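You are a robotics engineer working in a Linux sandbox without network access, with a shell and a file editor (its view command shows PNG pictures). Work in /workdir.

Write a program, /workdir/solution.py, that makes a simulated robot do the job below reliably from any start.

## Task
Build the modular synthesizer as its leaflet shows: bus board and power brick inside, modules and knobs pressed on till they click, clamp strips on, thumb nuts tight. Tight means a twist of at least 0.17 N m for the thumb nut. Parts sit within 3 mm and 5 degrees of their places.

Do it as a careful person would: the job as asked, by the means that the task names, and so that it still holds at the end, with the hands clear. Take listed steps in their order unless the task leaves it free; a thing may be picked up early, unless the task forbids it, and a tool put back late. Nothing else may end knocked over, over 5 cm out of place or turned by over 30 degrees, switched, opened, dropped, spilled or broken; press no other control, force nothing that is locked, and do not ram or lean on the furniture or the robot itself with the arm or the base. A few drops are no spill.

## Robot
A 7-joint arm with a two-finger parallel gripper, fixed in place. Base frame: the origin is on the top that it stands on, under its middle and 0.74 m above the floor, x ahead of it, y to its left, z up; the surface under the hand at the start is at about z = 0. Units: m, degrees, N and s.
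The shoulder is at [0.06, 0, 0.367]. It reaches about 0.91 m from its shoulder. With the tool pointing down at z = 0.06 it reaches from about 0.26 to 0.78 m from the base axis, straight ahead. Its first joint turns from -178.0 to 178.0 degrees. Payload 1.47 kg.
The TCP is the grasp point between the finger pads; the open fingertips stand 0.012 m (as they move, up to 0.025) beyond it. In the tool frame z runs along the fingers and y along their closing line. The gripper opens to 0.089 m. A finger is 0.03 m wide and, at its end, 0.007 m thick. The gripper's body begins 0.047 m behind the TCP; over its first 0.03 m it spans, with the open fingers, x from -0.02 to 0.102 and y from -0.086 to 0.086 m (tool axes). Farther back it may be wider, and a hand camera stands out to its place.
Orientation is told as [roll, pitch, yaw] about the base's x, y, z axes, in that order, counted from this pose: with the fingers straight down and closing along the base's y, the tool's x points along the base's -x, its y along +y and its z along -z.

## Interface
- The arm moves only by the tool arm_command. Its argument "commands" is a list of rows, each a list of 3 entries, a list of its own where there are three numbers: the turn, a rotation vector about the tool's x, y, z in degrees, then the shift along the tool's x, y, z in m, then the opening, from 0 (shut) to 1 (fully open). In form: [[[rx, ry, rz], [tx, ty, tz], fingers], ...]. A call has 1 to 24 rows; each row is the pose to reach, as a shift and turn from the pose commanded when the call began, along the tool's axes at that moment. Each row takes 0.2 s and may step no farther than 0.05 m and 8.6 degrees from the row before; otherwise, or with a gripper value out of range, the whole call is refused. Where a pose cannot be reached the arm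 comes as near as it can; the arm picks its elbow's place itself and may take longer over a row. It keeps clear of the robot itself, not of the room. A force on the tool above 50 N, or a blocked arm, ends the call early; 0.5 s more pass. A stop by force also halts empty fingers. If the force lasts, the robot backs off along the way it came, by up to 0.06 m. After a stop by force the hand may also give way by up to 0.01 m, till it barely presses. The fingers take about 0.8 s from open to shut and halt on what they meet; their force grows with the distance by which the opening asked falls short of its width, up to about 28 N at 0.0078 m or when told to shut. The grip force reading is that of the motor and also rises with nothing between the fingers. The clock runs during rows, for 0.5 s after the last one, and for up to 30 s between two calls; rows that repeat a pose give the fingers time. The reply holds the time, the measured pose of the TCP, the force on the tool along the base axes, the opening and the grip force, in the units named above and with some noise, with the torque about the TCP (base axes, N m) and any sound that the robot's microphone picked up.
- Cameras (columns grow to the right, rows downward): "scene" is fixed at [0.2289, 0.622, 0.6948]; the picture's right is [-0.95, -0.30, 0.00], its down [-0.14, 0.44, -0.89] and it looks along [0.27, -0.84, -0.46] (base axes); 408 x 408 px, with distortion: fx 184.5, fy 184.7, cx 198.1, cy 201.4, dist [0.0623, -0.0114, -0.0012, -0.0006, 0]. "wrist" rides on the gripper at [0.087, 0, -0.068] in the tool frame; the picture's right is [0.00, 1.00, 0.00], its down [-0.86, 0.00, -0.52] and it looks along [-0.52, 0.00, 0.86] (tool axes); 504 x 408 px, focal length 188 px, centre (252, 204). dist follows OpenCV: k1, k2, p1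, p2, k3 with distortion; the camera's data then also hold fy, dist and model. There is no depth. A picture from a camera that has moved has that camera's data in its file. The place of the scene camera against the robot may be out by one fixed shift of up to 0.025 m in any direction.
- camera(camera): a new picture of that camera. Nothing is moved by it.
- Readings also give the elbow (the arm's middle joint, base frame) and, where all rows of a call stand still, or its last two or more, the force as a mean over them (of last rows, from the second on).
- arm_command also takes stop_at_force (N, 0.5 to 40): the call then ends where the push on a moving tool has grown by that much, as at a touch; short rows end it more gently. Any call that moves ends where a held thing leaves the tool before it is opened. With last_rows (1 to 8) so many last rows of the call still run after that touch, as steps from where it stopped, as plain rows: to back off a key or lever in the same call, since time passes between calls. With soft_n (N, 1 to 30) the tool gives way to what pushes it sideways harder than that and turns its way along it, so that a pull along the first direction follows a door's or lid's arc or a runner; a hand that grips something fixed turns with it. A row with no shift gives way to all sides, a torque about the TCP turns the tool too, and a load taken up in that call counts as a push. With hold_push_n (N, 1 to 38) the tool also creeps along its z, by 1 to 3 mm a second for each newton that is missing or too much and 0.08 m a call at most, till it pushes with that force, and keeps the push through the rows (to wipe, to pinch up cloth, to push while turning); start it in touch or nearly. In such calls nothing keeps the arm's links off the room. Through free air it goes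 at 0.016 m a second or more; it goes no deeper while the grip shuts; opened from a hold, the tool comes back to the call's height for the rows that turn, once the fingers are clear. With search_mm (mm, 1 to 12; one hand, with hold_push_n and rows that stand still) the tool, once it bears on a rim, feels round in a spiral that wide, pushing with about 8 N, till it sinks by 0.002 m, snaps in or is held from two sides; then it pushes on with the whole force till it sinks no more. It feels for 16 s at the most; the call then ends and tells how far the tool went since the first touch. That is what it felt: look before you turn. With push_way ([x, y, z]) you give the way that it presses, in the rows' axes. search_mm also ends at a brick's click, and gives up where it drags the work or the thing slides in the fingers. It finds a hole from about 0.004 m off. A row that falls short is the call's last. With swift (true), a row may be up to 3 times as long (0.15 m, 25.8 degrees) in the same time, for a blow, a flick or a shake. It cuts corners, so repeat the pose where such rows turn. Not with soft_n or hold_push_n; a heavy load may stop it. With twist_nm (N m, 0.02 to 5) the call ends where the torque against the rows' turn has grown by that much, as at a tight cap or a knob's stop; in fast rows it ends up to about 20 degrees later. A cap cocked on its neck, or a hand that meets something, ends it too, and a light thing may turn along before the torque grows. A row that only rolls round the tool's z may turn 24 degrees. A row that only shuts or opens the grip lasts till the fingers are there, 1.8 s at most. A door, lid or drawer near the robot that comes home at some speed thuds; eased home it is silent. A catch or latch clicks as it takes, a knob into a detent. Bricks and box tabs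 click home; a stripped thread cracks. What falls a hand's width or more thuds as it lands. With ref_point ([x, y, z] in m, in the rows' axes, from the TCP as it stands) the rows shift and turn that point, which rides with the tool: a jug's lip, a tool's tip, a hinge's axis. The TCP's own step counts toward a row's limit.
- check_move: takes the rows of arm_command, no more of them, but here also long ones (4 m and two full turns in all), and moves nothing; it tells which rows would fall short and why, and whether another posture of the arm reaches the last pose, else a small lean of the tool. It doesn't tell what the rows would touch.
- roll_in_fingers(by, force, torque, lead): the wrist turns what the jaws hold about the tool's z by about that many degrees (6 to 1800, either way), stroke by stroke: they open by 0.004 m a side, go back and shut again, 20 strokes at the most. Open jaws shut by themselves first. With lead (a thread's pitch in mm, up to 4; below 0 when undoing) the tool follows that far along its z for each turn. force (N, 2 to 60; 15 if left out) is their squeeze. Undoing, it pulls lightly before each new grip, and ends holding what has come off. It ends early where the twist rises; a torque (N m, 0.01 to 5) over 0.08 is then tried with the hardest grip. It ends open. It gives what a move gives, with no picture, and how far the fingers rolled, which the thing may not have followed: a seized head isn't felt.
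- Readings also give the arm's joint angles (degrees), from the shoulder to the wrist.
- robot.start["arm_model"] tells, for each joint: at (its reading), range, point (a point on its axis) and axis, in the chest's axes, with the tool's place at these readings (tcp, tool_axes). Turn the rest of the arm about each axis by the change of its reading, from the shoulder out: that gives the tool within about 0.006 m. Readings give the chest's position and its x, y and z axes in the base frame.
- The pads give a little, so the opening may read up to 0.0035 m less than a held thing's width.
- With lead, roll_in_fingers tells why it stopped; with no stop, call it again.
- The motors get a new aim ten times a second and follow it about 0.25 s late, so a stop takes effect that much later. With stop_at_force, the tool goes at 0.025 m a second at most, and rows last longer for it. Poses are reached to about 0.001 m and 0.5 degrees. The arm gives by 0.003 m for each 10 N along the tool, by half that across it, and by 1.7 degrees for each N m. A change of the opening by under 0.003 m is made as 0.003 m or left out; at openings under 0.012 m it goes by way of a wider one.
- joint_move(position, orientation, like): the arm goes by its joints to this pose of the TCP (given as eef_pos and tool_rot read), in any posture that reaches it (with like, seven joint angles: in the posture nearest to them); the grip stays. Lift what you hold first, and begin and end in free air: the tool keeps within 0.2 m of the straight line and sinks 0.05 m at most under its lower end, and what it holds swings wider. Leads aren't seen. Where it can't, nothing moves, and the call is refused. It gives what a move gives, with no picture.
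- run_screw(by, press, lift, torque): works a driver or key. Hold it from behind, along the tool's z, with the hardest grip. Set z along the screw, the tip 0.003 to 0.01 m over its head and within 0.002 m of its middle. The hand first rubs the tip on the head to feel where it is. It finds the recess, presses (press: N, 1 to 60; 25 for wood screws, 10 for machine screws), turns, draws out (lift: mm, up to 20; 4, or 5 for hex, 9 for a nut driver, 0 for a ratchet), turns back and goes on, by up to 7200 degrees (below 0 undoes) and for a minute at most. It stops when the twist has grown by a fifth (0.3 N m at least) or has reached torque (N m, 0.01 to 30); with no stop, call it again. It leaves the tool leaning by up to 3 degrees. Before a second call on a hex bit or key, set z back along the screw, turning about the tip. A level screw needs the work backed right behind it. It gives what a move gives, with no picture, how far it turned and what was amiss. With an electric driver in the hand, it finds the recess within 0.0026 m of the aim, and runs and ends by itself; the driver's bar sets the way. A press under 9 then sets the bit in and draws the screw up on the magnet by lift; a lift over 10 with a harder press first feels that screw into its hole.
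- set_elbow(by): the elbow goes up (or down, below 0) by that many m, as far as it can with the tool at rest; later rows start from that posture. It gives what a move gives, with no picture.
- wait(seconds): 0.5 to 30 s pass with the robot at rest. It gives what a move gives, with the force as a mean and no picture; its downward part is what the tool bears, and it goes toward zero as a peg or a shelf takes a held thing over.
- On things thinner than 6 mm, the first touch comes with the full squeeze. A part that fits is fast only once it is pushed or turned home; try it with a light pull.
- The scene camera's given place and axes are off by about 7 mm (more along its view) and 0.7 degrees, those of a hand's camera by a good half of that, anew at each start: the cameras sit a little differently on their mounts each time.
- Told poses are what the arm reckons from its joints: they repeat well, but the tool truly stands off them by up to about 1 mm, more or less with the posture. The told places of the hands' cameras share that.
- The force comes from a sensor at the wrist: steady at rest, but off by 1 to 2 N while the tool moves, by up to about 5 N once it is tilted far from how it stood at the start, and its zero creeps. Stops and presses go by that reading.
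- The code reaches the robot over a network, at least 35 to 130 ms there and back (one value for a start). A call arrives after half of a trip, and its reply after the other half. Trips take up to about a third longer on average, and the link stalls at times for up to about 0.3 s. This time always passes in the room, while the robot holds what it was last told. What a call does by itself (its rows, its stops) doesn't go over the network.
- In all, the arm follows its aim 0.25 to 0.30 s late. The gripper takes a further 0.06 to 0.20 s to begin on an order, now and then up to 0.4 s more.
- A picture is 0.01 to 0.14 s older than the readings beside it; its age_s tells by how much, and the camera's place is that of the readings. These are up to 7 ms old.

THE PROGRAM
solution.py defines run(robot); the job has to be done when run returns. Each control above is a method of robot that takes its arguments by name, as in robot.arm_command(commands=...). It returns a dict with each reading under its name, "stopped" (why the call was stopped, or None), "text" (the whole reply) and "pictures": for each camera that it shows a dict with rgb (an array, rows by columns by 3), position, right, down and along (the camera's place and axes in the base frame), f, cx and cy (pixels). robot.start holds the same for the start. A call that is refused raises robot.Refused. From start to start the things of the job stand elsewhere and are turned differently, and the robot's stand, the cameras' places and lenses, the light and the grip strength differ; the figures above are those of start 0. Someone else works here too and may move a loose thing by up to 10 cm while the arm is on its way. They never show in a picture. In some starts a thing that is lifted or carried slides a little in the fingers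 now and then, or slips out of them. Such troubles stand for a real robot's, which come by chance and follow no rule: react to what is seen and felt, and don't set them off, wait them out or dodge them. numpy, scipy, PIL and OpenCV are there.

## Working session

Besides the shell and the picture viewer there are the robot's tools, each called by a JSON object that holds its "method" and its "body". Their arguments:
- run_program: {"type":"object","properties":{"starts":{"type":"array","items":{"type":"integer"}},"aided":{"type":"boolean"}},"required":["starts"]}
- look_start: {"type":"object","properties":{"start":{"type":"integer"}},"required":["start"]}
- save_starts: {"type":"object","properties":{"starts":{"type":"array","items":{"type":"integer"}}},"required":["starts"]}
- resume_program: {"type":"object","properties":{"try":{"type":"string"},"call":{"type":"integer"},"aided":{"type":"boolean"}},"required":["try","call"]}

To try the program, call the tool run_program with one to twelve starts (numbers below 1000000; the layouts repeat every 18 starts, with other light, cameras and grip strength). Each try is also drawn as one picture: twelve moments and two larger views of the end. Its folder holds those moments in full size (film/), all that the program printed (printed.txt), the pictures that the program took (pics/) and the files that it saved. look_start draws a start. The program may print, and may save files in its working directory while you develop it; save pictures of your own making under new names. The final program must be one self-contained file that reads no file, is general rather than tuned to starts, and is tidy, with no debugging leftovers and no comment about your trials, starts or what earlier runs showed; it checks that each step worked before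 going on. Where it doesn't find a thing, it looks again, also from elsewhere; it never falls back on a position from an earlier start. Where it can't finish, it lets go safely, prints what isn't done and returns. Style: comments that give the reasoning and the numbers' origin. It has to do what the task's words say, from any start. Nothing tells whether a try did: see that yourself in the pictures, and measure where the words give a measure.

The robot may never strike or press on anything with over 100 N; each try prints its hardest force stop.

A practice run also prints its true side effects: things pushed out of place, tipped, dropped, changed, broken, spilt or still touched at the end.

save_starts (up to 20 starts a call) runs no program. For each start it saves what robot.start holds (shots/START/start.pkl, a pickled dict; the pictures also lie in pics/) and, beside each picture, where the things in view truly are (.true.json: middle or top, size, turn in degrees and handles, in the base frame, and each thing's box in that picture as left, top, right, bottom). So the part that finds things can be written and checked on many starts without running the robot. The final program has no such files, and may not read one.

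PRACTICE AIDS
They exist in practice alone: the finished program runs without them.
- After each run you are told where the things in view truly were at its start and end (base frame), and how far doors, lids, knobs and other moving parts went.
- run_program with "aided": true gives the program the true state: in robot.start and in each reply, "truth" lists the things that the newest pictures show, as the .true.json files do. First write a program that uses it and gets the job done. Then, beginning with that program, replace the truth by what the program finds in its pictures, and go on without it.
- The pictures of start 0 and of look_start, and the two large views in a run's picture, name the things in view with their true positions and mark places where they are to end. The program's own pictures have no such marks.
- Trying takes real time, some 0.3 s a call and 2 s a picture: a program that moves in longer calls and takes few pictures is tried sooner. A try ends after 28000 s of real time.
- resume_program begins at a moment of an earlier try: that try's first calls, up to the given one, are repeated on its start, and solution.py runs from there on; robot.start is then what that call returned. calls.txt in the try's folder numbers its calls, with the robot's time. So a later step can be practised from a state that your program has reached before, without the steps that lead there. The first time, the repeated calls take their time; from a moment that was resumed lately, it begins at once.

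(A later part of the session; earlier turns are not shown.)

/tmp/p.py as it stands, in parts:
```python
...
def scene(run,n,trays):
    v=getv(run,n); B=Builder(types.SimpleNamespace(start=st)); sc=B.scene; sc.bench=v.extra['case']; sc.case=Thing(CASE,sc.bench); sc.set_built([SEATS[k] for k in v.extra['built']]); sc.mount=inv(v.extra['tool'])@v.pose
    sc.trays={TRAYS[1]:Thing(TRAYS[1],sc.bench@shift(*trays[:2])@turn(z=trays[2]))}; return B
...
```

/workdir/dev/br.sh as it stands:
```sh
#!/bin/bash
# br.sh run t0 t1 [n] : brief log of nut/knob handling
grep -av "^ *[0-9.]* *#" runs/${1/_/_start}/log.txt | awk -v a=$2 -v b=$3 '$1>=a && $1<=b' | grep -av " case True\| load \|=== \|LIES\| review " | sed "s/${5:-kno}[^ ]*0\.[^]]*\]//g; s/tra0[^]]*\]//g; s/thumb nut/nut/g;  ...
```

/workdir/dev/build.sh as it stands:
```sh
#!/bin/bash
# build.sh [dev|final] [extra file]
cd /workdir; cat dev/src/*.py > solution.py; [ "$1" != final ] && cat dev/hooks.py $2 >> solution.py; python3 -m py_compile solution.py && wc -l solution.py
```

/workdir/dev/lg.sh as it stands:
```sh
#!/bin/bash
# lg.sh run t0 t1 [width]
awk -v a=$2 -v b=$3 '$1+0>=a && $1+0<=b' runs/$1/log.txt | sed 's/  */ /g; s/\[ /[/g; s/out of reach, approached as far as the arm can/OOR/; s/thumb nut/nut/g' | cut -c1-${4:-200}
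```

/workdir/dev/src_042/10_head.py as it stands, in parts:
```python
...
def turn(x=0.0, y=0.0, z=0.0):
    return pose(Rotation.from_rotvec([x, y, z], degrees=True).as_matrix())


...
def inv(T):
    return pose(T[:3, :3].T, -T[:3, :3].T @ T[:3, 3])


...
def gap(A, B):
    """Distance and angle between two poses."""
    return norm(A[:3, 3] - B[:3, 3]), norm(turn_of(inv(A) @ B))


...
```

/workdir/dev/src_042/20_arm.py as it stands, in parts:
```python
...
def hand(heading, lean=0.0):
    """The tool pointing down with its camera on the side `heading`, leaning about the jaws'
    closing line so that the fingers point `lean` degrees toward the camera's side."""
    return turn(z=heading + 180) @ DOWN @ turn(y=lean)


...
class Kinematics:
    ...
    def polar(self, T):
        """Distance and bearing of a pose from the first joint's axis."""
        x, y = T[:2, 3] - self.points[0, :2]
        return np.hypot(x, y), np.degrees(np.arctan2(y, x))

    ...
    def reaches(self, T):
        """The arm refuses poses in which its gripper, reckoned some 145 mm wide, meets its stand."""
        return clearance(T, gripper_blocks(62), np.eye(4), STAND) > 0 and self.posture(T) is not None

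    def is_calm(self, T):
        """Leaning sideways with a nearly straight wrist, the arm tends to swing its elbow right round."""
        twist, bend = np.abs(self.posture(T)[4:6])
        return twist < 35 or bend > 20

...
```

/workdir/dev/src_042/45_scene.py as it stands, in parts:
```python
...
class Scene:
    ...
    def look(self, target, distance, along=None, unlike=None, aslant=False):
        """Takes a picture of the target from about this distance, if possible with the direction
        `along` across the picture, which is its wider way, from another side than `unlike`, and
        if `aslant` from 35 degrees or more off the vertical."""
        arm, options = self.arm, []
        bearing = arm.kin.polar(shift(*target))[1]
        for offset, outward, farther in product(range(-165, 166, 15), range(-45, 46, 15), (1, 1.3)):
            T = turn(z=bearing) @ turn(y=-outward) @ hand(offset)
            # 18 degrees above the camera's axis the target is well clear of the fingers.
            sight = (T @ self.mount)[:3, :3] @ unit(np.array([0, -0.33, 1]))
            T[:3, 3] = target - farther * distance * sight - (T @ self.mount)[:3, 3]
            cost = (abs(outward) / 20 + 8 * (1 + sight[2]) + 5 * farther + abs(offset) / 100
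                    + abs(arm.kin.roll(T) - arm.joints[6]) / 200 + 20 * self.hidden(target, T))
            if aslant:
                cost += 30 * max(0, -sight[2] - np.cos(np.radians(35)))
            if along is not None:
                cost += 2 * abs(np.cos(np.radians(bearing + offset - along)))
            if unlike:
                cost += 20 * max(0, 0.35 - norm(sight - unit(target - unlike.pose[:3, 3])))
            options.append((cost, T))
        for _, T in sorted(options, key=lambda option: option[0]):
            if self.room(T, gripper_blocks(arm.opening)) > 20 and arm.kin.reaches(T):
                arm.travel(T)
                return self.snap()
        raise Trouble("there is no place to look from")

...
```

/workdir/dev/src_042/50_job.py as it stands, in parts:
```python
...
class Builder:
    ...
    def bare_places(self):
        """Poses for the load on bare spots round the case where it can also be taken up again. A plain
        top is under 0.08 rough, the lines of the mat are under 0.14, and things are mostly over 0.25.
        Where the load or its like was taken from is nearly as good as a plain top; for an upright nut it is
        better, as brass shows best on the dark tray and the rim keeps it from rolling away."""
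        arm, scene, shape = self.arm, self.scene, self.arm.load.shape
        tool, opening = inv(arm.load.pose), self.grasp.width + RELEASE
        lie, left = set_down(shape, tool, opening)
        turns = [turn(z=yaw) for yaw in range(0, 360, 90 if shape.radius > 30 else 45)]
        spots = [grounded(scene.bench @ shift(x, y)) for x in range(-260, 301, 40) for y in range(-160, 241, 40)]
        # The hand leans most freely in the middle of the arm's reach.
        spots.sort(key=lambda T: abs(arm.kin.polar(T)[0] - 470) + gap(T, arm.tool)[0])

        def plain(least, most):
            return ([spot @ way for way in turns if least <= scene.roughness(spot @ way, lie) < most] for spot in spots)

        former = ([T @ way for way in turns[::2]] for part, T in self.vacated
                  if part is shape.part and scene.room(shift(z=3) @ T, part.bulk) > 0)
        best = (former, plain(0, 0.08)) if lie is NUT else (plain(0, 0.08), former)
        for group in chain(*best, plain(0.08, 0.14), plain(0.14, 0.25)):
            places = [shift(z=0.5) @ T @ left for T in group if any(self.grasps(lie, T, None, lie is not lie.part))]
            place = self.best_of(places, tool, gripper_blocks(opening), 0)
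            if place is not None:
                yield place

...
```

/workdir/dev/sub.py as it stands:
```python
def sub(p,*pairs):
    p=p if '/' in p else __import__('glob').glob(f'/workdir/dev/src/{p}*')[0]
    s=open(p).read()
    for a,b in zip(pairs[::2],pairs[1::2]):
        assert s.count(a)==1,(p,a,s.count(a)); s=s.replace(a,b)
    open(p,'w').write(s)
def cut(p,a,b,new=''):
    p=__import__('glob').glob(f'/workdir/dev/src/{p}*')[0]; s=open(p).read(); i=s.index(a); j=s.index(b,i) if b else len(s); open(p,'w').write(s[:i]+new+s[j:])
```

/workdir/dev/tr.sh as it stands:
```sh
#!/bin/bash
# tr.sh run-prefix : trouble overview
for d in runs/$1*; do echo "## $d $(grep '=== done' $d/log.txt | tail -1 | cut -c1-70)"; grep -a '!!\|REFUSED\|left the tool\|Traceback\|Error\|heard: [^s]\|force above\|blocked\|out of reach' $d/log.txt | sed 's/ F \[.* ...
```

{"method": "run_program", "body": {"starts": [158,159,160,161,162,163,164,165,166,167,168,169]}}

```text
start 158: the program ran to its end; ended at 1343 s after 584 calls; force stops 0; side effects: none; picture: runs/042_start158/film.png
truly, at the start (base frame, m): synthesizer case middle [0.22, -0.35, 0.034], turned 90.0 degrees; bus board middle [0.488, -0.42, 0.019], turned -95.0 degrees; power brick middle [0.392, -0.581, 0.013], turned 133.0 degrees; clamp strip middle [0.401, -0.373, 0.022], turned 92.0 degrees; clamp strip middle [0.354, -0.375, 0.022], turned 92.0 degrees; red oscillator module middle [0.351, -0.647, 0.026], turned 90.0 degrees; blue filter module middle [0.209, -0.647, 0.026], turned 90.0 degrees; yellow envelope module middle [0.209, -0.571, 0.026], turned 90.0 degrees; white mixer module middle [0.351, -0.723, 0.026], turned 90.0 degrees; green delay module middle [0.209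, -0.723, 0.026], turned 90.0 degrees; thumb nut middle [0.195, -0.142, 0.011], turned 90.0 degrees; thumb nut middle [0.195, -0.092, 0.011], turned 90.0 degrees; thumb nut middle [0.195, -0.042, 0.011], turned 90.0 degrees; thumb nut middle [0.195, 0.008, 0.011], turned 90.0 degrees; encoder knob middle [0.305, -0.142, 0.013], turned 90.0 degrees; encoder knob middle [0.305, -0.092, 0.013], turned 90.0 degrees
truly, at the end (base frame, m): synthesizer case middle [0.22, -0.35, 0.034], turned 90.0 degrees; bus board middle [0.193, -0.35, 0.019], turned 90.0 degrees; power brick middle [0.246, -0.35, 0.017], turned 90.0 degrees; clamp strip middle [0.162, -0.35, 0.053], turned 90.0 degrees; clamp strip middle [0.278, -0.35, 0.053], turned 90.0 degrees; red oscillator module middle [0.22, -0.431, 0.05], turned 90.0 degrees; blue filter module middle [0.22, -0.39, 0.05], turned 90.0 degrees; yellow envelope module middle [0.22, -0.35, 0.05], turned 90.0 degrees; white mixer module middle [0.219, -0.268, 0.05], turned 90.0 degrees; green delay module middle [0.22, -0.309, 0.05], turned 90.0 degrees; thumb nut middle [0.279, -0.471, 0.064], turned -55.0 degrees; thumb nut middle [0.277, -0.227, 0.064], turned 18.0 degrees; thumb nut middle [0.163, -0.472, 0.064], turned -2.0 degrees; thumb nut middle [0.161, -0.228, 0.064], turned 47.0 degrees; encoder knob middle [0.186, -0.268, 0.06], turned 165.0 degrees; encoder knob middle [0.187, -0.309, 0.06], turned 107.0 degrees
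The synthesizer is built.

start 159: the program ran to its end; ended at 1394 s after 599 calls; force stops 0; side effects: none; picture: runs/042_start159/film.png
truly, at the start (base frame, m): synthesizer case middle [0.474, -0.163, 0.034], turned 135.0 degrees; bus board middle [0.741, -0.105, 0.016], turned -41.0 degrees; power brick middle [0.699, -0.23, 0.013], turned -171.0 degrees; clamp strip middle [0.613, -0.052, 0.022], turned 139.0 degrees; clamp strip middle [0.582, -0.088, 0.022], turned 139.0 degrees; red oscillator module middle [0.776, -0.28, 0.026], turned 135.0 degrees; blue filter module middle [0.676, -0.38, 0.026], turned 135.0 degrees; yellow envelope module middle [0.605, -0.332, 0.026], turned 132.0 degrees; white mixer module middle [0.83, -0.334, 0.026], turned 135.0 degrees; green delay module middle [0.73, -0.434, 0.026], turned 135.0 degrees; thumb nut middle [0.299, -0.043, 0.011], turned 133.0 degrees; thumb nut middle [0.265, -0.007, 0.011], turned 133.0 degrees; thumb nut middle [0.231, 0.03, 0.011], turned 133.0 degrees; thumb nut middle [0.197, 0.067, 0.011], turned 133.0 degrees; encoder knob middle [0.38, 0.031, 0.013], turned 133.0 degrees; encoder knob middle [0.346, 0.068, 0.013], turned 133.0 degrees
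truly, at the end (base frame, m): synthesizer case middle [0.472, -0.163, 0.034], turned 136.0 degrees; bus board middle [0.454, -0.181, 0.019], turned -44.0 degrees; power brick middle [0.49, -0.144, 0.017], turned -45.0 degrees; clamp strip middle [0.432, -0.204, 0.053], turned 136.0 degrees; clamp strip middle [0.512, -0.121, 0.053], turned 136.0 degrees; red oscillator module middle [0.53, -0.22, 0.05], turned 136.0 degrees; blue filter module middle [0.501, -0.191, 0.05], turned 136.0 degrees; yellow envelope module middle [0.472, -0.163, 0.05], turned 136.0 degrees; white mixer module middle [0.414, -0.106, 0.05], turned 136.0 degrees; green delay module middle [0.443, -0.134, 0.05], turned 136.0 degrees; thumb nut middle [0.425, -0.036, 0.064], turned 118.0 degrees; thumb nut middle [0.344, -0.119, 0.064], turned 55.0 degrees; thumb nut middle [0.6, -0.206, 0.064], turned 100.0 degrees; thumb nut middle [0.519, -0.289, 0.064], turned 76.0 degrees; encoder knob middle [0.39, -0.129, 0.06], turned -122.0 degrees; encoder knob middle [0.42, -0.158, 0.06], turned 160.0 degrees
The synthesizer is built.

start 160: the program ran to its end; ended at 3319 s after 832 calls; force stops 0; side effects: none; picture: runs/042_start160/film.png
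truly, at the start (base frame, m): synthesizer case middle [0.474, -0.163, 0.034], turned 135.0 degrees; bus board middle [0.632, 0.019, 0.025], turned 131.0 degrees; power brick middle [0.722, -0.227, 0.013], turned 135.0 degrees; clamp strip middle [0.591, -0.017, 0.022], turned 131.0 degrees; clamp strip middle [0.555, -0.048, 0.022], turned 131.0 degrees; red oscillator module middle [0.776, -0.28, 0.026], turned 135.0 degrees; blue filter module middle [0.676, -0.38, 0.026], turned 135.0 degrees; yellow envelope module middle [0.622, -0.327, 0.026], turned 135.0 degrees; white mixer module middle [0.83, -0.334, 0.026], turned 135.0 degrees; green delay module middle [0.73, -0.434, 0.026], turned 135.0 degrees; thumb nut middle [0.309, -0.033, 0.011], turned 135.0 degrees; thumb nut middle [0.274, 0.002, 0.011], turned 135.0 degrees; thumb nut middle [0.238, 0.037, 0.011], turned 135.0 degrees; thumb nut middle [0.203, 0.073, 0.011], turned 135.0 degrees; encoder knob middle [0.387, 0.045, 0.013], turned 135.0 degrees; encoder knob middle [0.351, 0.08, 0.013], turned 135.0 degrees
truly, at the end (base frame, m): synthesizer case middle [0.474, -0.162, 0.034], turned 135.0 degrees; bus board middle [0.456, -0.181, 0.019], turned 135.0 degrees; clamp strip middle [0.591, -0.017, 0.022], turned 131.0 degrees; clamp strip middle [0.555, -0.048, 0.022], turned 131.0 degrees; red oscillator module middle [0.532, -0.22, 0.05], turned 135.0 degrees; blue filter module middle [0.503, -0.191, 0.05], turned 135.0 degrees; yellow envelope module middle [0.474, -0.162, 0.05], turned 135.0 degrees; white mixer module middle [0.278, -0.361, 0.022], turned 47.0 degrees; green delay module middle [0.445, -0.134, 0.05], turned 135.0 degrees; thumb nut middle [0.309, -0.033, 0.011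], turned 135.0 degrees; thumb nut middle [0.274, 0.002, 0.011], turned 135.0 degrees; thumb nut middle [0.238, 0.037, 0.011], turned 135.0 degrees; thumb nut middle [0.203, 0.073, 0.011], turned 135.0 degrees; encoder knob middle [0.387, 0.045, 0.013], turned 135.0 degrees; encoder knob middle [0.351, 0.08, 0.013], turned 135.0 degrees; encoder knob middle [0.313, 0.041, 0.013], turned 135.0 degrees
Stopped: the white module could not be fitted.
Not fitted: white module, clamp strip, clamp strip, thumb nut, thumb nut, thumb nut, thumb nut, knob, knob, knob, knob, knob, knob, knob

start 161: the program ran to its end; ended at 1373 s after 579 calls; force stops 0; side effects: none; picture: runs/042_start161/film.png
truly, at the start (base frame, m): synthesizer case middle [0.474, -0.163, 0.034], turned 135.0 degrees; bus board middle [0.634, 0.018, 0.025], turned 135.0 degrees; power brick middle [0.748, -0.196, 0.013], turned 82.0 degrees; clamp strip middle [0.595, -0.021, 0.022], turned 135.0 degrees; clamp strip middle [0.562, -0.054, 0.022], turned 135.0 degrees; red oscillator module middle [0.776, -0.28, 0.026], turned 135.0 degrees; blue filter module middle [0.676, -0.38, 0.026], turned 135.0 degrees; yellow envelope module middle [0.622, -0.327, 0.026], turned 135.0 degrees; white mixer module middle [0.83, -0.334, 0.026], turned 135.0 degrees; green delay module middle [0.73, -0.434, 0.026], turned 135.0 degrees; thumb nut middle [0.309, -0.033, 0.011], turned 135.0 degrees; thumb nut middle [0.274, 0.002, 0.011], turned 135.0 degrees; thumb nut middle [0.238, 0.038, 0.011], turned 135.0 degrees; thumb nut middle [0.203, 0.073, 0.011], turned 135.0 degrees; encoder knob middle [0.387, 0.045, 0.013], turned 135.0 degrees; encoder knob middle [0.351, 0.08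, 0.013], turned 135.0 degrees
truly, at the end (base frame, m): synthesizer case middle [0.471, -0.163, 0.034], turned 136.0 degrees; bus board middle [0.453, -0.182, 0.019], turned 136.0 degrees; power brick middle [0.489, -0.144, 0.017], turned 135.0 degrees; clamp strip middle [0.431, -0.205, 0.053], turned 136.0 degrees; clamp strip middle [0.512, -0.122, 0.053], turned 136.0 degrees; red oscillator module middle [0.529, -0.22, 0.05], turned 136.0 degrees; blue filter module middle [0.5, -0.192, 0.05], turned 136.0 degrees; yellow envelope module middle [0.471, -0.163, 0.05], turned 136.0 degrees; white mixer module middle [0.413, -0.106, 0.05], turned 136.0 degrees; green delay module middle [0.442, -0.135, 0.05], turned 136.0 degrees; thumb nut middle [0.343, -0.12, 0.064], turned 122.0 degrees; thumb nut middle [0.424, -0.036, 0.064], turned 78.0 degrees; thumb nut middle [0.599, -0.207, 0.064], turned 87.0 degrees; thumb nut middle [0.518, -0.29, 0.064], turned 74.0 degrees; encoder knob middle [0.39, -0.13, 0.06], turned -121.0 degrees; encoder knob middle [0.419, -0.158, 0.06], turned 180.0 degrees
The synthesizer is built.

start 162: the program ran to its end; ended at 1321 s after 572 calls; force stops 0; side effects: none; picture: runs/042_start162/film.png
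truly, at the start (base frame, m): synthesizer case middle [0.474, -0.163, 0.034], turned 135.0 degrees; bus board middle [0.68, 0.005, 0.016], turned -38.0 degrees; power brick middle [0.711, -0.249, 0.013], turned -166.0 degrees; clamp strip middle [0.608, -0.056, 0.022], turned 142.0 degrees; clamp strip middle [0.579, -0.093, 0.022], turned 142.0 degrees; red oscillator module middle [0.776, -0.28, 0.026], turned 135.0 degrees; blue filter module middle [0.676, -0.38, 0.026], turned 135.0 degrees; yellow envelope module middle [0.622, -0.327, 0.026], turned 135.0 degrees; white mixer module middle [0.83, -0.334, 0.026], turned 135.0 degrees; green delay module middle [0.73, -0.434, 0.026], turned 135.0 degrees; thumb nut middle [0.309, -0.033, 0.011], turned 135.0 degrees; thumb nut middle [0.274, 0.002, 0.011], turned 135.0 degrees; thumb nut middle [0.238, 0.038, 0.011], turned 135.0 degrees; thumb nut middle [0.203, 0.073, 0.011], turned 135.0 degrees; encoder knob middle [0.387, 0.045, 0.013], turned 135.0 degrees; encoder knob middle [0.351, 0.08, 0.013], turned 135.0 degrees
truly, at the end (base frame, m): synthesizer case middle [0.472, -0.163, 0.034], turned 135.0 degrees; bus board middle [0.453, -0.182, 0.019], turned 135.0 degrees; power brick middle [0.491, -0.145, 0.017], turned -45.0 degrees; clamp strip middle [0.432, -0.205, 0.053], turned 136.0 degrees; clamp strip middle [0.513, -0.123, 0.053], turned 135.0 degrees; red oscillator module middle [0.53, -0.221, 0.05], turned 135.0 degrees; blue filter module middle [0.501, -0.192, 0.05], turned 135.0 degrees; yellow envelope module middle [0.472, -0.163, 0.05], turned 135.0 degrees; white mixer module middle [0.414, -0.106, 0.05], turned 135.0 degrees; green delay module middle [0.443, -0.134, 0.05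], turned 135.0 degrees; thumb nut middle [0.599, -0.208, 0.064], turned 117.0 degrees; thumb nut middle [0.344, -0.119, 0.064], turned 75.0 degrees; thumb nut middle [0.426, -0.036, 0.064], turned 76.0 degrees; thumb nut middle [0.518, -0.29, 0.064], turned 74.0 degrees; encoder knob middle [0.391, -0.129, 0.06], turned -121.0 degrees; encoder knob middle [0.42, -0.158, 0.06], turned -165.0 degrees
The synthesizer is built.

start 163: the program ran to its end; ended at 1329 s after 564 calls; force stops 0; side effects: none; picture: runs/042_start163/film.png
truly, at the start (base frame, m): synthesizer case middle [0.474, -0.163, 0.034], turned 135.0 degrees; bus board middle [0.724, -0.042, 0.02], turned 118.0 degrees; power brick middle [0.722, -0.227, 0.013], turned 135.0 degrees; clamp strip middle [0.621, -0.034, 0.022], turned 134.0 degrees; clamp strip middle [0.588, -0.066, 0.022], turned 134.0 degrees; red oscillator module middle [0.776, -0.28, 0.026], turned 135.0 degrees; blue filter module middle [0.676, -0.38, 0.026], turned 135.0 degrees; yellow envelope module middle [0.622, -0.327, 0.026], turned 135.0 degrees; white mixer module middle [0.83, -0.334, 0.026], turned 135.0 degrees; green delay module middle [0.73, -0.434, 0.026], turned 135.0 degrees; thumb nut middle [0.301, -0.031, 0.011], turned 135.0 degrees; thumb nut middle [0.266, 0.005, 0.011], turned 135.0 degrees; thumb nut middle [0.231, 0.041, 0.011], turned 135.0 degrees; thumb nut middle [0.196, 0.076, 0.011], turned 135.0 degrees; encoder knob middle [0.379, 0.046, 0.013], turned 135.0 degrees; encoder knob middle [0.344, 0.082, 0.013], turned 135.0 degrees
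truly, at the end (base frame, m): synthesizer case middle [0.471, -0.164, 0.034], turned 136.0 degrees; bus board middle [0.453, -0.183, 0.019], turned 136.0 degrees; power brick middle [0.489, -0.146, 0.017], turned 136.0 degrees; clamp strip middle [0.512, -0.124, 0.053], turned 136.0 degrees; clamp strip middle [0.431, -0.206, 0.053], turned 136.0 degrees; red oscillator module middle [0.529, -0.221, 0.05], turned 136.0 degrees; blue filter module middle [0.5, -0.193, 0.05], turned 136.0 degrees; yellow envelope module middle [0.471, -0.164, 0.05], turned 136.0 degrees; white mixer module middle [0.412, -0.107, 0.05], turned 136.0 degrees; green delay module middle [0.441, -0.136, 0.05], turned 136.0 degrees; thumb nut middle [0.598, -0.208, 0.064], turned 119.0 degrees; thumb nut middle [0.424, -0.037, 0.064], turned 75.0 degrees; thumb nut middle [0.343, -0.12, 0.064], turned 10.0 degrees; thumb nut middle [0.517, -0.291, 0.064], turned 93.0 degrees; encoder knob middle [0.389, -0.131, 0.06], turned -135.0 degrees; encoder knob middle [0.418, -0.159, 0.06], turned 150.0 degrees
The synthesizer is built.

start 164: the program ran to its end; ended at 1270 s after 544 calls; force stops 0; side effects: none; picture: runs/042_start164/film.png
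truly, at the start (base frame, m): synthesizer case middle [0.44, -0.121, 0.034], turned 134.0 degrees; bus board middle [0.642, 0.032, 0.022], turned 117.0 degrees; power brick middle [0.701, -0.207, 0.013], turned 128.0 degrees; clamp strip middle [0.572, -0.017, 0.022], turned 131.0 degrees; clamp strip middle [0.537, -0.048, 0.022], turned 131.0 degrees; red oscillator module middle [0.749, -0.266, 0.026], turned 128.0 degrees; blue filter module middle [0.636, -0.353, 0.026], turned 128.0 degrees; yellow envelope module middle [0.59, -0.293, 0.026], turned 128.0 degrees; white mixer module middle [0.795, -0.327, 0.026], turned 128.0 degrees; green delay module middle [0.683, -0.413, 0.026], turned 128.0 degrees; thumb nut middle [0.274, 0.002, 0.011], turned 135.0 degrees; thumb nut middle [0.238, 0.038, 0.011], turned 135.0 degrees; thumb nut middle [0.203, 0.073, 0.011], turned 135.0 degrees; thumb nut middle [0.168, 0.108, 0.011], turned 135.0 degrees; encoder knob middle [0.351, 0.08, 0.013], turned 135.0 degrees; encoder knob middle [0.316, 0.115, 0.013], turned 135.0 degrees
truly, at the end (base frame, m): synthesizer case middle [0.439, -0.122, 0.034], turned 134.0 degrees; power brick middle [0.458, -0.105, 0.017], turned 134.0 degrees; clamp strip middle [0.398, -0.164, 0.053], turned 134.0 degrees; clamp strip middle [0.481, -0.082, 0.053], turned 134.0 degrees; red oscillator module middle [0.496, -0.181, 0.05], turned 134.0 degrees; blue filter module middle [0.468, -0.152, 0.05], turned 134.0 degrees; yellow envelope module middle [0.439, -0.122, 0.05], turned 134.0 degrees; white mixer module middle [0.382, -0.064, 0.05], turned 134.0 degrees; green delay module middle [0.411, -0.093, 0.05], turned 134.0 degrees; thumb nut middle [0.566, -0.169, 0.064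], turned -31.0 degrees; thumb nut middle [0.313, -0.075, 0.064], turned 58.0 degrees; thumb nut middle [0.396, 0.006, 0.064], turned 35.0 degrees; thumb nut middle [0.483, -0.25, 0.064], turned 93.0 degrees; encoder knob middle [0.359, -0.087, 0.06], turned -149.0 degrees; encoder knob middle [0.387, -0.116, 0.06], turned 150.0 degrees; encoder knob middle [0.473, -0.204, 0.06], turned 165.0 degrees
The synthesizer is built.

start 165: the program ran to its end; ended at 1368 s after 588 calls; force stops 0; side effects: none; picture: runs/042_start165/film.png
truly, at the start (base frame, m): synthesizer case middle [0.474, -0.163, 0.034], turned 135.0 degrees; bus board middle [0.64, -0.013, 0.025], turned 132.0 degrees; power brick middle [0.747, -0.216, 0.013], turned 120.0 degrees; clamp strip middle [0.599, -0.05, 0.022], turned 132.0 degrees; clamp strip middle [0.564, -0.082, 0.022], turned 132.0 degrees; red oscillator module middle [0.776, -0.28, 0.026], turned 135.0 degrees; blue filter module middle [0.676, -0.38, 0.026], turned 135.0 degrees; yellow envelope module middle [0.622, -0.327, 0.026], turned 135.0 degrees; white mixer module middle [0.83, -0.334, 0.026], turned 135.0 degrees; green delay module middle [0.73, -0.434, 0.026], turned 135.0 degrees; thumb nut middle [0.308, -0.035, 0.011], turned 136.0 degrees; thumb nut middle [0.272, -0.001, 0.011], turned 136.0 degrees; thumb nut middle [0.236, 0.034, 0.011], turned 136.0 degrees; thumb nut middle [0.2, 0.068, 0.011], turned 136.0 degrees; encoder knob middle [0.384, 0.044, 0.013], turned 136.0 degrees; encoder knob middle [0.348, 0.079, 0.013], turned 136.0 degrees
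truly, at the end (base frame, m): synthesizer case middle [0.47, -0.164, 0.034], turned 134.0 degrees; bus board middle [0.452, -0.182, 0.019], turned 134.0 degrees; power brick middle [0.488, -0.147, 0.017], turned 134.0 degrees; clamp strip middle [0.512, -0.124, 0.053], turned 134.0 degrees; clamp strip middle [0.428, -0.204, 0.053], turned 134.0 degrees; red oscillator module middle [0.526, -0.223, 0.05], turned 134.0 degrees; blue filter module middle [0.498, -0.193, 0.05], turned 134.0 degrees; yellow envelope module middle [0.47, -0.164, 0.05], turned 134.0 degrees; white mixer module middle [0.413, -0.105, 0.05], turned 134.0 degrees; green delay module middle [0.441, -0.134, 0.05], turned 134.0 degrees; thumb nut middle [0.596, -0.212, 0.064], turned 122.0 degrees; thumb nut middle [0.343, -0.116, 0.064], turned 36.0 degrees; thumb nut middle [0.512, -0.292, 0.064], turned 74.0 degrees; thumb nut middle [0.427, -0.036, 0.064], turned 94.0 degrees; encoder knob middle [0.389, -0.128, 0.06], turned -133.0 degrees; encoder knob middle [0.418, -0.157, 0.06], turned 166.0 degrees
The synthesizer is built.

start 166: the program ran to its end; ended at 1397 s after 606 calls; force stops 0; side effects: none; picture: runs/042_start166/film.png
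truly, at the start (base frame, m): synthesizer case middle [0.22, -0.35, 0.034], turned 90.0 degrees; bus board middle [0.46, -0.436, 0.017], turned 73.0 degrees; power brick middle [0.346, -0.587, 0.013], turned 11.0 degrees; clamp strip middle [0.404, -0.328, 0.022], turned 87.0 degrees; clamp strip middle [0.357, -0.325, 0.022], turned 87.0 degrees; red oscillator module middle [0.361, -0.653, 0.026], turned 87.0 degrees; blue filter module middle [0.219, -0.647, 0.026], turned 87.0 degrees; yellow envelope module middle [0.046, -0.567, 0.022], turned -161.0 degrees; white mixer module middle [0.357, -0.729, 0.026], turned 87.0 degrees; green delay module middle [0.215, -0.723, 0.026], turned 87.0 degrees; thumb nut middle [0.195, -0.142, 0.011], turned 90.0 degrees; thumb nut middle [0.195, -0.092, 0.011], turned 90.0 degrees; thumb nut middle [0.195, -0.042, 0.011], turned 90.0 degrees; thumb nut middle [0.195, 0.008, 0.011], turned 90.0 degrees; encoder knob middle [0.305, -0.142, 0.013], turned 90.0 degrees; encoder knob middle [0.305, -0.092, 0.013], turned 90.0 degrees
truly, at the end (base frame, m): synthesizer case middle [0.217, -0.35, 0.034], turned 89.0 degrees; bus board middle [0.191, -0.35, 0.019], turned 90.0 degrees; power brick middle [0.243, -0.351, 0.017], turned 90.0 degrees; clamp strip middle [0.159, -0.35, 0.053], turned 90.0 degrees; clamp strip middle [0.275, -0.351, 0.053], turned 90.0 degrees; red oscillator module middle [0.216, -0.432, 0.05], turned 90.0 degrees; blue filter module middle [0.217, -0.391, 0.05], turned 89.0 degrees; yellow envelope module middle [0.217, -0.35, 0.05], turned 90.0 degrees; white mixer module middle [0.218, -0.268, 0.05], turned 89.0 degrees; green delay module middle [0.218, -0.309, 0.05], turned 89.0 degrees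; thumb nut middle [0.16, -0.227, 0.064], turned -64.0 degrees; thumb nut middle [0.274, -0.472, 0.064], turned 62.0 degrees; thumb nut middle [0.276, -0.228, 0.064], turned 1.0 degrees; thumb nut middle [0.158, -0.471, 0.064], turned 47.0 degrees; encoder knob middle [0.185, -0.268, 0.06], turned -76.0 degrees; encoder knob middle [0.184, -0.35, 0.06], turned 105.0 degrees
The synthesizer is built.

start 167: the program ran to its end; ended at 1302 s after 566 calls; force stops 0; side effects: none; picture: runs/042_start167/film.png
truly, at the start (base frame, m): synthesizer case middle [0.474, -0.163, 0.034], turned 135.0 degrees; bus board middle [0.533, 0.115, 0.016], turned -54.0 degrees; power brick middle [0.746, -0.178, 0.013], turned -113.0 degrees; clamp strip middle [0.597, -0.02, 0.022], turned 143.0 degrees; clamp strip middle [0.568, -0.057, 0.022], turned 143.0 degrees; red oscillator module middle [0.775, -0.266, 0.026], turned 135.0 degrees; blue filter module middle [0.676, -0.367, 0.026], turned 135.0 degrees; yellow envelope module middle [0.622, -0.314, 0.026], turned 135.0 degrees; white mixer module middle [0.83, -0.32, 0.026], turned 135.0 degrees; green delay module middle [0.73, -0.421, 0.026], turned 135.0 degrees; thumb nut middle [0.294, -0.04, 0.011], turned 132.0 degrees; thumb nut middle [0.261, -0.003, 0.011], turned 132.0 degrees; thumb nut middle [0.228, 0.034, 0.011], turned 132.0 degrees; thumb nut middle [0.195, 0.072, 0.011], turned 132.0 degrees; encoder knob middle [0.376, 0.033, 0.013], turned 132.0 degrees; encoder knob middle [0.343, 0.07, 0.013], turned 132.0 degrees
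truly, at the end (base frame, m): synthesizer case middle [0.473, -0.163, 0.034], turned 135.0 degrees; bus board middle [0.455, -0.182, 0.019], turned -45.0 degrees; power brick middle [0.491, -0.145, 0.017], turned -45.0 degrees; clamp strip middle [0.515, -0.122, 0.053], turned 135.0 degrees; clamp strip middle [0.432, -0.205, 0.053], turned 135.0 degrees; red oscillator module middle [0.531, -0.221, 0.05], turned 135.0 degrees; blue filter module middle [0.502, -0.192, 0.05], turned 135.0 degrees; yellow envelope module middle [0.473, -0.163, 0.05], turned 135.0 degrees; white mixer module middle [0.415, -0.106, 0.05], turned 135.0 degrees; green delay module middle [0.444, -0.135, 0.05], turned 135.0 degrees; thumb nut middle [0.427, -0.036, 0.064], turned 116.0 degrees; thumb nut middle [0.519, -0.29, 0.064], turned 72.0 degrees; thumb nut middle [0.345, -0.119, 0.064], turned 60.0 degrees; thumb nut middle [0.6, -0.208, 0.064], turned 89.0 degrees; encoder knob middle [0.391, -0.129, 0.06], turned -139.0 degrees; encoder knob middle [0.42, -0.158, 0.06], turned 177.0 degrees
The synthesizer is built.

start 168: the program ran to its end; ended at 1316 s after 552 calls; force stops 0; side effects: none; picture: runs/042_start168/film.png
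truly, at the start (base frame, m): synthesizer case middle [0.47, -0.155, 0.034], turned 136.0 degrees; bus board middle [0.655, 0.01, 0.025], turned 143.0 degrees; power brick middle [0.74, -0.219, 0.013], turned -159.0 degrees; clamp strip middle [0.621, -0.034, 0.022], turned 143.0 degrees; clamp strip middle [0.593, -0.071, 0.022], turned 143.0 degrees; red oscillator module middle [0.776, -0.28, 0.026], turned 135.0 degrees; blue filter module middle [0.676, -0.38, 0.026], turned 135.0 degrees; yellow envelope module middle [0.622, -0.327, 0.026], turned 135.0 degrees; white mixer module middle [0.83, -0.334, 0.026], turned 135.0 degrees; green delay module middle [0.73, -0.434, 0.026], turned 135.0 degrees; thumb nut middle [0.309, -0.033, 0.011], turned 135.0 degrees; thumb nut middle [0.274, 0.002, 0.011], turned 135.0 degrees; thumb nut middle [0.238, 0.038, 0.011], turned 135.0 degrees; thumb nut middle [0.203, 0.073, 0.011], turned 135.0 degrees; encoder knob middle [0.387, 0.045, 0.013], turned 135.0 degrees; encoder knob middle [0.351, 0.08, 0.013], turned 135.0 degrees
truly, at the end (base frame, m): synthesizer case middle [0.468, -0.156, 0.034], turned 136.0 degrees; bus board middle [0.45, -0.175, 0.019], turned 135.0 degrees; power brick middle [0.487, -0.138, 0.017], turned -44.0 degrees; clamp strip middle [0.509, -0.115, 0.053], turned 135.0 degrees; clamp strip middle [0.428, -0.198, 0.053], turned 136.0 degrees; red oscillator module middle [0.526, -0.214, 0.05], turned 136.0 degrees; blue filter module middle [0.497, -0.185, 0.05], turned 135.0 degrees; yellow envelope module middle [0.468, -0.156, 0.05], turned 136.0 degrees; white mixer module middle [0.41, -0.099, 0.05], turned 135.0 degrees; green delay module middle [0.439, -0.128, 0.05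], turned 135.0 degrees; thumb nut middle [0.515, -0.283, 0.064], turned 120.0 degrees; thumb nut middle [0.422, -0.03, 0.064], turned 76.0 degrees; thumb nut middle [0.596, -0.2, 0.064], turned 103.0 degrees; thumb nut middle [0.34, -0.113, 0.064], turned 90.0 degrees; encoder knob middle [0.387, -0.123, 0.06], turned -120.0 degrees; encoder knob middle [0.416, -0.151, 0.06], turned 166.0 degrees
The synthesizer is built.

start 169: the program ran to its end; ended at 1408 s after 601 calls; force stops 0; side effects: none; picture: runs/042_start169/film.png
truly, at the start (base frame, m): synthesizer case middle [0.22, -0.35, 0.034], turned 90.0 degrees; bus board middle [0.464, -0.37, 0.025], turned 87.0 degrees; power brick middle [0.35, -0.571, 0.013], turned 90.0 degrees; clamp strip middle [0.409, -0.368, 0.022], turned 87.0 degrees; clamp strip middle [0.362, -0.365, 0.022], turned 87.0 degrees; red oscillator module middle [0.351, -0.647, 0.026], turned 90.0 degrees; blue filter module middle [0.209, -0.647, 0.026], turned 90.0 degrees; yellow envelope module middle [0.209, -0.571, 0.026], turned 90.0 degrees; white mixer module middle [0.351, -0.723, 0.026], turned 90.0 degrees; green delay module middle [0.209, -0.723, 0.026], turned 90.0 degrees; thumb nut middle [0.195, -0.142, 0.011], turned 90.0 degrees; thumb nut middle [0.195, -0.092, 0.011], turned 90.0 degrees; thumb nut middle [0.195, -0.042, 0.011], turned 90.0 degrees; thumb nut middle [0.195, 0.008, 0.011], turned 90.0 degrees; encoder knob middle [0.305, -0.142, 0.013], turned 90.0 degrees; encoder knob middle [0.305, -0.092, 0.013], turned 90.0 degrees
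truly, at the end (base frame, m): synthesizer case middle [0.219, -0.35, 0.034], turned 90.0 degrees; bus board middle [0.193, -0.35, 0.019], turned 90.0 degrees; power brick middle [0.245, -0.35, 0.017], turned 89.0 degrees; clamp strip middle [0.277, -0.351, 0.053], turned 90.0 degrees; clamp strip middle [0.161, -0.351, 0.053], turned 90.0 degrees; red oscillator module middle [0.219, -0.432, 0.05], turned 90.0 degrees; blue filter module middle [0.219, -0.391, 0.05], turned 90.0 degrees; yellow envelope module middle [0.219, -0.35, 0.05], turned 90.0 degrees; white mixer module middle [0.219, -0.269, 0.05], turned 90.0 degrees; green delay module middle [0.219, -0.309, 0.05], turned 90.0 degrees; thumb nut middle [0.277, -0.228, 0.064], turned -59.0 degrees; thumb nut middle [0.161, -0.228, 0.064], turned -3.0 degrees; thumb nut middle [0.277, -0.472, 0.064], turned 1.0 degrees; thumb nut middle [0.161, -0.472, 0.064], turned 43.0 degrees; encoder knob middle [0.186, -0.268, 0.06], turned 166.0 degrees; encoder knob middle [0.186, -0.309, 0.06], turned 105.0 degrees
The synthesizer is built.
```

```bash
cd /workdir; cp -r dev/src dev/src_042; dev/tr.sh 042 8 | grep -av "is built" | cut -c1-110; dev/br.sh 042_160 330 1200 60 "[kt][nh][ou]" | sed 's/cla0[^]]*\]//g'
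```

```text
## runs/042_start158 1336.9 === done knob [81. 33. 52.] real 2005 cpu 101
 118.9 #45 arm_24 [-208.2 -158.8 119.4 y150.9] stopped in row 5: the held thing left the tool
 120.3 !! the power brick slipped out of the fingers.
 306.4 !! the white module is not where it was.
## runs/042_start159 1387.5 === done knob [81. 33. 52.] real 2089 cpu 122
## runs/042_start160  333.8 === done green module [41.  0. 28.] real 516 cpu 62
 477.6 !! the white module is not where it was.
     x3
 552.7 !! the fingers did not get hold of the white module.
 980.1 !! no white module is to be found.
1275.0 !! the fingers did not get hold of the white module.
1441.1 !! the white module is not where it was.
1448.3 REFUSED joint_move was refused: it found no way there; nothing moved
1722.7 !! the fingers did not get hold of the white module.
## runs/042_start161 1367.3 === done knob [81. 33. 52.] real 2097 cpu 110
## runs/042_start162 1315.0 === done knob [81. 33. 52.] real 2021 cpu 121
 136.4 !! the fingers did not get hold of the red module.
## runs/042_start163 1323.7 === done knob [81. 33. 52.] real 2075 cpu 124
## runs/042_start164 1264.0 === done knob [81. 33. 52.] real 1936 cpu 90
## runs/042_start165 1361.5 === done knob [81. 33. 52.] real 2065 cpu 111
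 92.5 !! the power brick is not where it was.
## runs/042_start166 1388.2 === done knob [81. 33. 52.] real 2055 cpu 114
 230.7 #112 arm_24 [-202.4 154.7 140.3 y-170.0 T0.5] stopped in row 4: the held thing left the tool
 232.1 !! the yellow module slipped out of the fingers.
## runs/042_start167 1296.4 === done knob [81. 33. 52.] real 2011 cpu 110
 229.0 #112 arm_18 [-317.7 -2.9 142.9 y178.7 T20.4] stopped in row 5: the held thing left the tool
 230.4 !! the green module slipped out of the fingers.
## runs/042_start168 1310.7 === done knob [81. 33. 52.] real 1992 cpu 116
## runs/042_start169 1401.3 === done knob [81. 33. 52.] real 2094 cpu 98
 82.6 #29 arm_12 [-33.9 -159.7 116.8 y-92.0] stopped in row 5: the held thing left the tool
 84.0 !! the bus board slipped out of the fingers.
 421.8 #191 arm_10 [-41.9 -67.4 115.3 y178.3] stopped in row 5: the held thing left the tool
 423.3 !! the clamp strip slipped out of the fingers.
 340 confirm whi True 7 [0.79, 0.96] [-372 -131 4]
 340 take whi [6 -0 55 T39] open 32 tool [824 -329 59 T39]
 347 confirm whi True 38 [0.9, 0.98] [-372 -131 4]
 363 lowered True off [ 0.24 -0.74 0 ]
 370 confirm whi False [0.96] [-60 199 0]
 370 note whi0.99[-60 200 1]
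 388 confirm whi False 40 [0.99, 0.18] [-60 200 1]
 388 note whi0.89[-2 277 0]
 436 survey   whi0.95[-2 276 1] 
 451 survey   whi0.77[82 -2 34 T5] 
 467 confirm whi True 48 [0.63, 0.54] [80 -3 37 T5]
 467 take whi [0 0 51] open 20 tool [416 -107 89 T5]
 477 confirm whi True 49 [0.53, 0.59] [80 -0 29]
 477 !! the white module is not where it was.
 487 confirm whi True 50 [0.56, 0.58] [80 -0 29 T1]
 487 take whi [0 0 51] open 20 tool [417 -104 81 T1]
 497 confirm whi False 51 [0.58, 0.44] [80 -0 29 T1]
 497 !! the white module is not where it was.
 506 confirm whi True 51 [0.59, 0.55] [81 0 30 T3]
 506 take whi [-0 -0 51] open 20 tool [413 -106 81 T3]
 521 confirm whi False 53 [0.55, 0] [81 0 30 T3]
 521 !! the white module is not where it was.
 531 confirm whi True 53 [0.58, 0.55] [81 -0 30 T2]
 531 take whi [-0 -0 51] open 20 tool [413 -105 81 T2]
 540 confirm whi False 55 [0.55, 0.28] [81 -0 30 T2]
 552 !! the fingers did not get hold of the white module.
 599 survey   whi0.95[-1 276 1] 
 735 survey   whi/side/0.83[90 -1 59 T38] whi0.49[303 -119 9 T4] whi0.45[99 -172 2 T13] whi0.65[-38 69 50 T5] wh
 743 confirm whi False 71 [0.65, 0.19] [-38 69 50 T5]
 743 note whi0.56[-4 100 -1 T7]
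 768 confirm whi False 79 [0.56, 0.19] [-4 100 -1 T7]
 768 note whi0.59[-59 94 28 T5] whi0.52[45 136 -0]
 795 confirm whi False 75 [0.55, 0.14] [-258 153 4 T15]
 795 note
 809 confirm whi/side/ False 63 [0.83, 0.29] [90 -1 59 T38]
 809 note whi0.62[82 0 30 T6] whi0.54[96 -161 -1]
 837 confirm whi False 82 [0.54, 0] [96 -161 -1]
 837 note whi0.51[4 -86 30 T2] whi0.48[205 -134 52]
 864 confirm whi False 80 [0.52, 0.17] [45 136 -0]
 864 note whi0.63[31 167 33 T2]
 883 confirm whi False 84 [0.63, 0] [31 167 33 T2]
 883 note whi0.91[-1 278 2]
 901 confirm whi False 83 [0.51, 0.29] [4 -86 30 T2]
 901 note
 915 confirm whi False 80 [0.59, 0.27] [-59 94 28 T5]
 915 note whi/side/0.63[39 141 14 T36]
 931 confirm whi/side/ False 74 [0.63, 0.12] [-177 2 25 T85]
 931 note whi/side/0.62[-154 16 4]
 955 confirm whi False 83 [0.48, 0.15] [205 -134 52]
 955 note whi0.70[93 -32 42 T3] whi/side/0.61[98 -149 55 T42]
 980 confirm whi False 89 [0.7, 0] [93 -32 42 T3]
 980 note whi0.66[79 -1 35 T6] whi0.59[160 -29 49 T2]
 980 !! no white module is to be found.
1002 confirm whi False 90 [0.59, 0.23] [160 -29 49 T2]
1002 note
1027 confirm whi False 73 [0.48, 0.06] [-114 -169 12 T1]
1027 note whi0.52[-100 -165 10]
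1114 survey   whi/side/0.61[98 -149 55 T42] whi0.52[-100 -165 10] whi0.61[-112 -9 58 T5] whi0.57[0 112 2 T14] wh
```

```bash
cd /workdir; dev/lg.sh 042_start160 363 452 150 | grep -av "^ *[0-9.]* survey" | head -32
```

```text
 363.3 #153 arm_22 [-60.7 193.4 56.9 y89.9 T39.0] F [0.0, 0.1, 0.4] w 22.1 [24 64 -56 120 24 36 94] stopped in row 22: TOUCH
 363.3 lowered True off [0.24 -0.74 0.2 ]
 364.6 #154 arm_2 [-60.6 193.5 56.8 y89.9 T39.0] F [-0.4, 0.3, 0.1] w 27.1 [24 64 -56 120 24 36 94] 
 365.7 #155 arm_2 [-60.2 172.7 82.4 y90.1 T38.9] F [-0.4, 0.1, 0.0] w 27.1 [28 62 -59 121 23 40 95] 
 367.1 #156 arm_2 [-60.2 172.5 166.7 y90.1 T38.8] F [0.0, 0.0, -0.4] w 27.1 [36 54 -70 123 17 47 93] 
 369.5 #157 join0 [-63.4 169.8 184.5 y87.3] F [-0.2, -0.1, -0.3] w 27.1 [-42 12 -2 128 1 40 93] 
 370.8 #158 arm_3 [-63.4 169.7 184.4 y87.4] F [0.0, -0.2, -0.5] w 27.1 [-42 12 -2 128 1 40 93] 
 370.8 #159 v40 locate
 370.8 confirm whi False [0.96] [-60.8 199.7 0.8 y-90.1] moved [0. 0.]
 370.8 note whi0.99[-60.2 200.0 1.5 y-90.0]
 386.3 #160 arm_24 [-57.3 243.7 118.4 y-106.3 T0.3] F [-0.2, 0.2, -0.1] w 27.1 [-71 22 18 129 -13 31 -72] 
 387.4 #161 arm_2 [-55.5 249.6 112.3 y-92.4] F [-0.3, 0.0, -0.2] w 27.1 [-74 23 19 129 -15 30 -85] 
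 388.9 #162 arm_4 [-55.4 249.5 97.3 y-92.6] F [-0.2, -0.1, 0.0] w 27.1 [-73 25 18 129 -16 28 -84] 
 388.9 #163 v41 locate
 388.9 confirm whi False 40 [0.99, 0.18] [-60.2 200.0 1.5 y-90.0] moved [0. 0.]
 388.9 note whi0.89[-2.0 277.7 0.7 y-87.5]
 406.1 #164 arm_14 [-271.6 -46.7 230.5 y-161.8] F [-0.4, 0.1, -0.2] w 27.1 [-29 68 7 26 -6 86 2] 
 406.1 #165 v42 survey
 411.6 #166 arm_11 [2.9 -203.7 231.3 y-90.5] F [-0.4, -0.1, -0.2] w 27.1 [-23 24 24 104 -12 54 -38] 
 411.6 #167 v43 survey
 419.1 #168 arm_20 [307.3 -51.5 231.8 y-176.8] F [-0.1, -0.1, -0.4] w 27.1 [-7 -44 31 166 25 56 44] 
 419.1 #169 v44 survey
 426.7 #170 arm_20 [3.4 16.0 231.0 y-96.2 T0.4] F [-0.5, 0.0, -0.1] w 27.1 [-23 1 0 133 0 46 -62] 
 426.7 #171 v45 survey
 436.9 #172 arm_6 [0.8 167.1 230.5 y-86.0] F [-0.4, 0.2, -0.2] w 27.1 [-33 -4 -11 139 -1 45 -92] 
 436.9 #173 v46 survey
 444.7 #174 arm_12 [70.0 -161.0 132.8 y-86.5] F [-0.2, -0.2, -0.1] w 27.1 [-6 20 6 127 -3 33 -46] 
 444.7 #175 v47 survey
 451.5 #176 arm_7 [72.1 19.1 132.9 y-89.4] F [0.1, -0.1, -0.2] w 27.1 [-19 5 0 150 0 26 -65] 
 451.5 #177 v48 survey
```

```bash
cd /workdir; cat > /tmp/e.py <<'EOF'
exec(open('/workdir/dev/sub.py').read())
sub('45','''        for offset, outward, farther in product(range(-165, 166, 15), range(-45, 46, 15), (1, 1.3)):
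            T = turn(z=bearing) @ turn(y=-outward) @ hand(offset)
''','''        leans = [(0, outward) for outward in range(-45, 46, 15)] + list(product((-30, 30), (0, 25)))
        for offset, (sideways, outward), farther in product(range(-165, 166, 15), leans, (1, 1.3)):
            T = turn(z=bearing) @ turn(x=sideways, y=-outward) @ hand(offset)
''','''            cost = (abs(outward) / 20 + 8 * (1 + sight[2]) + 5 * farther + abs(offset) / 100
''','''            cost = (abs(outward) / 20 + abs(sideways) / 6 + 8 * (1 + sight[2]) + 5 * farther + abs(offset) / 100
''','''> 20 and arm.kin.reaches(T):''','''> 20 and arm.kin.reaches(T) and arm.kin.is_calm(T):''')
sub('50','for y in range(-160, 241, 40)]','for y in range(-160, 201, 40)]',
'''        # The hand leans most freely in the middle of the arm's reach.
        spots.sort(key=lambda T: abs(arm.kin.polar(T)[0] - 470) + gap(T, arm.tool)[0])
''','''        # The hand leans most freely in the middle of the arm's reach, and away from the leaflets.
        spots.sort(key=lambda T: abs(arm.kin.polar(T)[0] - 470) + gap(T, arm.tool)[0]
                   + 3 * max((inv(scene.bench) @ T)[1, 3] - 120, 0))
''')
EOF
python3 /tmp/e.py; python3 dev/mkres.py 042_160 41 1; dev/build.sh dev /tmp/res.py; grep -a "lowered" -A4 runs/04[12]*/log.txt | grep -a "confirm whi False\|confirm gre False\|confirm red False" | awk '{print $1,$4,$7,$8,$9,$10}' | cut -c6-80 | head -20
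```

```text
042_start160 call 163
2000 solution.py
```

{"method": "resume_program", "body": {"try": "042_start160", "call": 163}}

```text
start 160: the program crashed; ended at 3602 s after 735 calls; force stops 0; side effects: none; picture: runs/043_start160/film.png
truly, at the start (base frame, m): synthesizer case middle [0.474, -0.163, 0.034], turned 135.0 degrees; bus board middle [0.632, 0.019, 0.025], turned 131.0 degrees; power brick middle [0.722, -0.227, 0.013], turned 135.0 degrees; clamp strip middle [0.591, -0.017, 0.022], turned 131.0 degrees; clamp strip middle [0.555, -0.048, 0.022], turned 131.0 degrees; red oscillator module middle [0.776, -0.28, 0.026], turned 135.0 degrees; blue filter module middle [0.676, -0.38, 0.026], turned 135.0 degrees; yellow envelope module middle [0.622, -0.327, 0.026], turned 135.0 degrees; white mixer module middle [0.83, -0.334, 0.026], turned 135.0 degrees; green delay module middle [0.73, -0.434, 0.026], turned 135.0 degrees; thumb nut middle [0.309, -0.033, 0.011], turned 135.0 degrees; thumb nut middle [0.274, 0.002, 0.011], turned 135.0 degrees; thumb nut middle [0.238, 0.037, 0.011], turned 135.0 degrees; thumb nut middle [0.203, 0.073, 0.011], turned 135.0 degrees; encoder knob middle [0.387, 0.045, 0.013], turned 135.0 degrees; encoder knob middle [0.351, 0.08, 0.013], turned 135.0 degrees
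truly, at the end (base frame, m): synthesizer case middle [0.474, -0.162, 0.034], turned 135.0 degrees; clamp strip middle [0.591, -0.017, 0.022], turned 131.0 degrees; clamp strip middle [0.555, -0.048, 0.022], turned 131.0 degrees; red oscillator module middle [0.532, -0.22, 0.05], turned 135.0 degrees; blue filter module middle [0.503, -0.191, 0.05], turned 135.0 degrees; yellow envelope module middle [0.474, -0.162, 0.05], turned 135.0 degrees; white mixer module middle [0.278, -0.361, 0.022], turned 47.0 degrees; green delay module middle [0.445, -0.134, 0.05], turned 135.0 degrees; thumb nut middle [0.309, -0.033, 0.011], turned 135.0 degrees; thumb nut middle [0.274, 0.002, 0.011], turned 135.0 degrees; thumb nut middle [0.238, 0.037, 0.011], turned 135.0 degrees; thumb nut middle [0.203, 0.073, 0.011], turned 135.0 degrees; encoder knob middle [0.387, 0.045, 0.013], turned 135.0 degrees; encoder knob middle [0.351, 0.08, 0.013], turned 135.0 degrees; encoder knob middle [0.313, 0.041, 0.013], turned 135.0 degrees; encoder knob middle [0.316, 0.115, 0.013], turned 135.0 degrees
Traceback (most recent call last):
  File "solution.py", line 2000, in run
    B.retire()
    ~~~~~~~~^^
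  File "solution.py", line 1899, in retire
    arm.through([arm.overhead(arm.aim, 2 * TRAVEL_HEIGHT)])
    ~~~~~~~~~~~^^^^^^^^^^^^^^^^^^^^^^^^^^^^^^^^^^^^^^^^^^^^
  File "solution.py", line 285, in through
    return all(self.send(poses[k:k + 24], **options) for k in range(1, len(poses), 24))
  File "solution.py", line 285, in <genexpr>
    return all(self.send(poses[k:k + 24], **options) for k in range(1, len(poses), 24))
               ~~~~~~~~~^^^^^^^^^^^^^^^^^^^^^^^^^^^^
  File "solution.py", line 268, in send
    self.call("arm_command", commands=rows, **options)
    ~~~~~~~~~^^^^^^^^^^^^^^^^^^^^^^^^^^^^^^^^^^^^^^^^^
  File "solution.py", line 1927, in _call2
    if _S['t']>3600: raise _Cap
                     ^^^^^^^^^^
<run_path>._Cap
```

```bash
cd /workdir; dev/br.sh 043_160 0 900 24 "[kt][nh][ou]" | sed 's/cla0[^]]*\]//g'; grep -a -c "whi0.[89].\[-[0-9]\.[0-9] 27" runs/043_start160/log.txt
```

```text
 409 survey whi0.65[-175 12 4 T7]   
 417 confirm whi False 2 [0.65, 0.26] [-175 12 4 T7]
 417 note whi0.51[-161 20 0] whi0.46[-78 -112 22]
 435 confirm whi False 5 [0.46, 0.07] [-78 -112 22]
 435 note whi0.58[-38 -150 28 T3]
 453 confirm whi False 6 [0.58, 0.09] [-38 -150 28 T3]
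 453 note whi0.55[-83 -162 29 T7]
 469 confirm whi False 7 [0.55, 0.07] [-83 -162 29 T7]
 469 note whi0.64[-91 -161 27 T12]
 521 survey   whi0.95[-2 276 1] 
 533 survey   whi0.80[83 -0 38 T5] 
 545 confirm whi True 15 [0.51, 0.49] [80 -0 30]
 545 take whi [0 0 51] open 20 tool [416 -104 82]
 553 confirm whi True 16 [0.5, 0.56] [81 -0 29]
 564 !! the fingers did not get hold of the white module.
 568 confirm whi False [0.52] [81 -0 29]
 568 note whi/side/0.68[46 -144 38 T42] whi/side/0.68[77 2 43 T6] whi/side/0.66[118 -0 58 T14]
 585 confirm whi True 18 [0.49, 0] [81 -0 30]
 585 take whi [0 0 51] open 20 tool [415 -104 82]
 593 confirm whi True 19 [0.56, 0] [81 -0 30 T2]
 605 !! the fingers did not get hold of the white module.
 608 confirm whi False [0.53] [81 -0 30 T2]
 608 note whi0.73[82 -0 32 T8] whi/side/0.68[46 -142 40 T40]
 625 confirm whi True 21 [0.51, 0.54] [81 -0 30]
26
```

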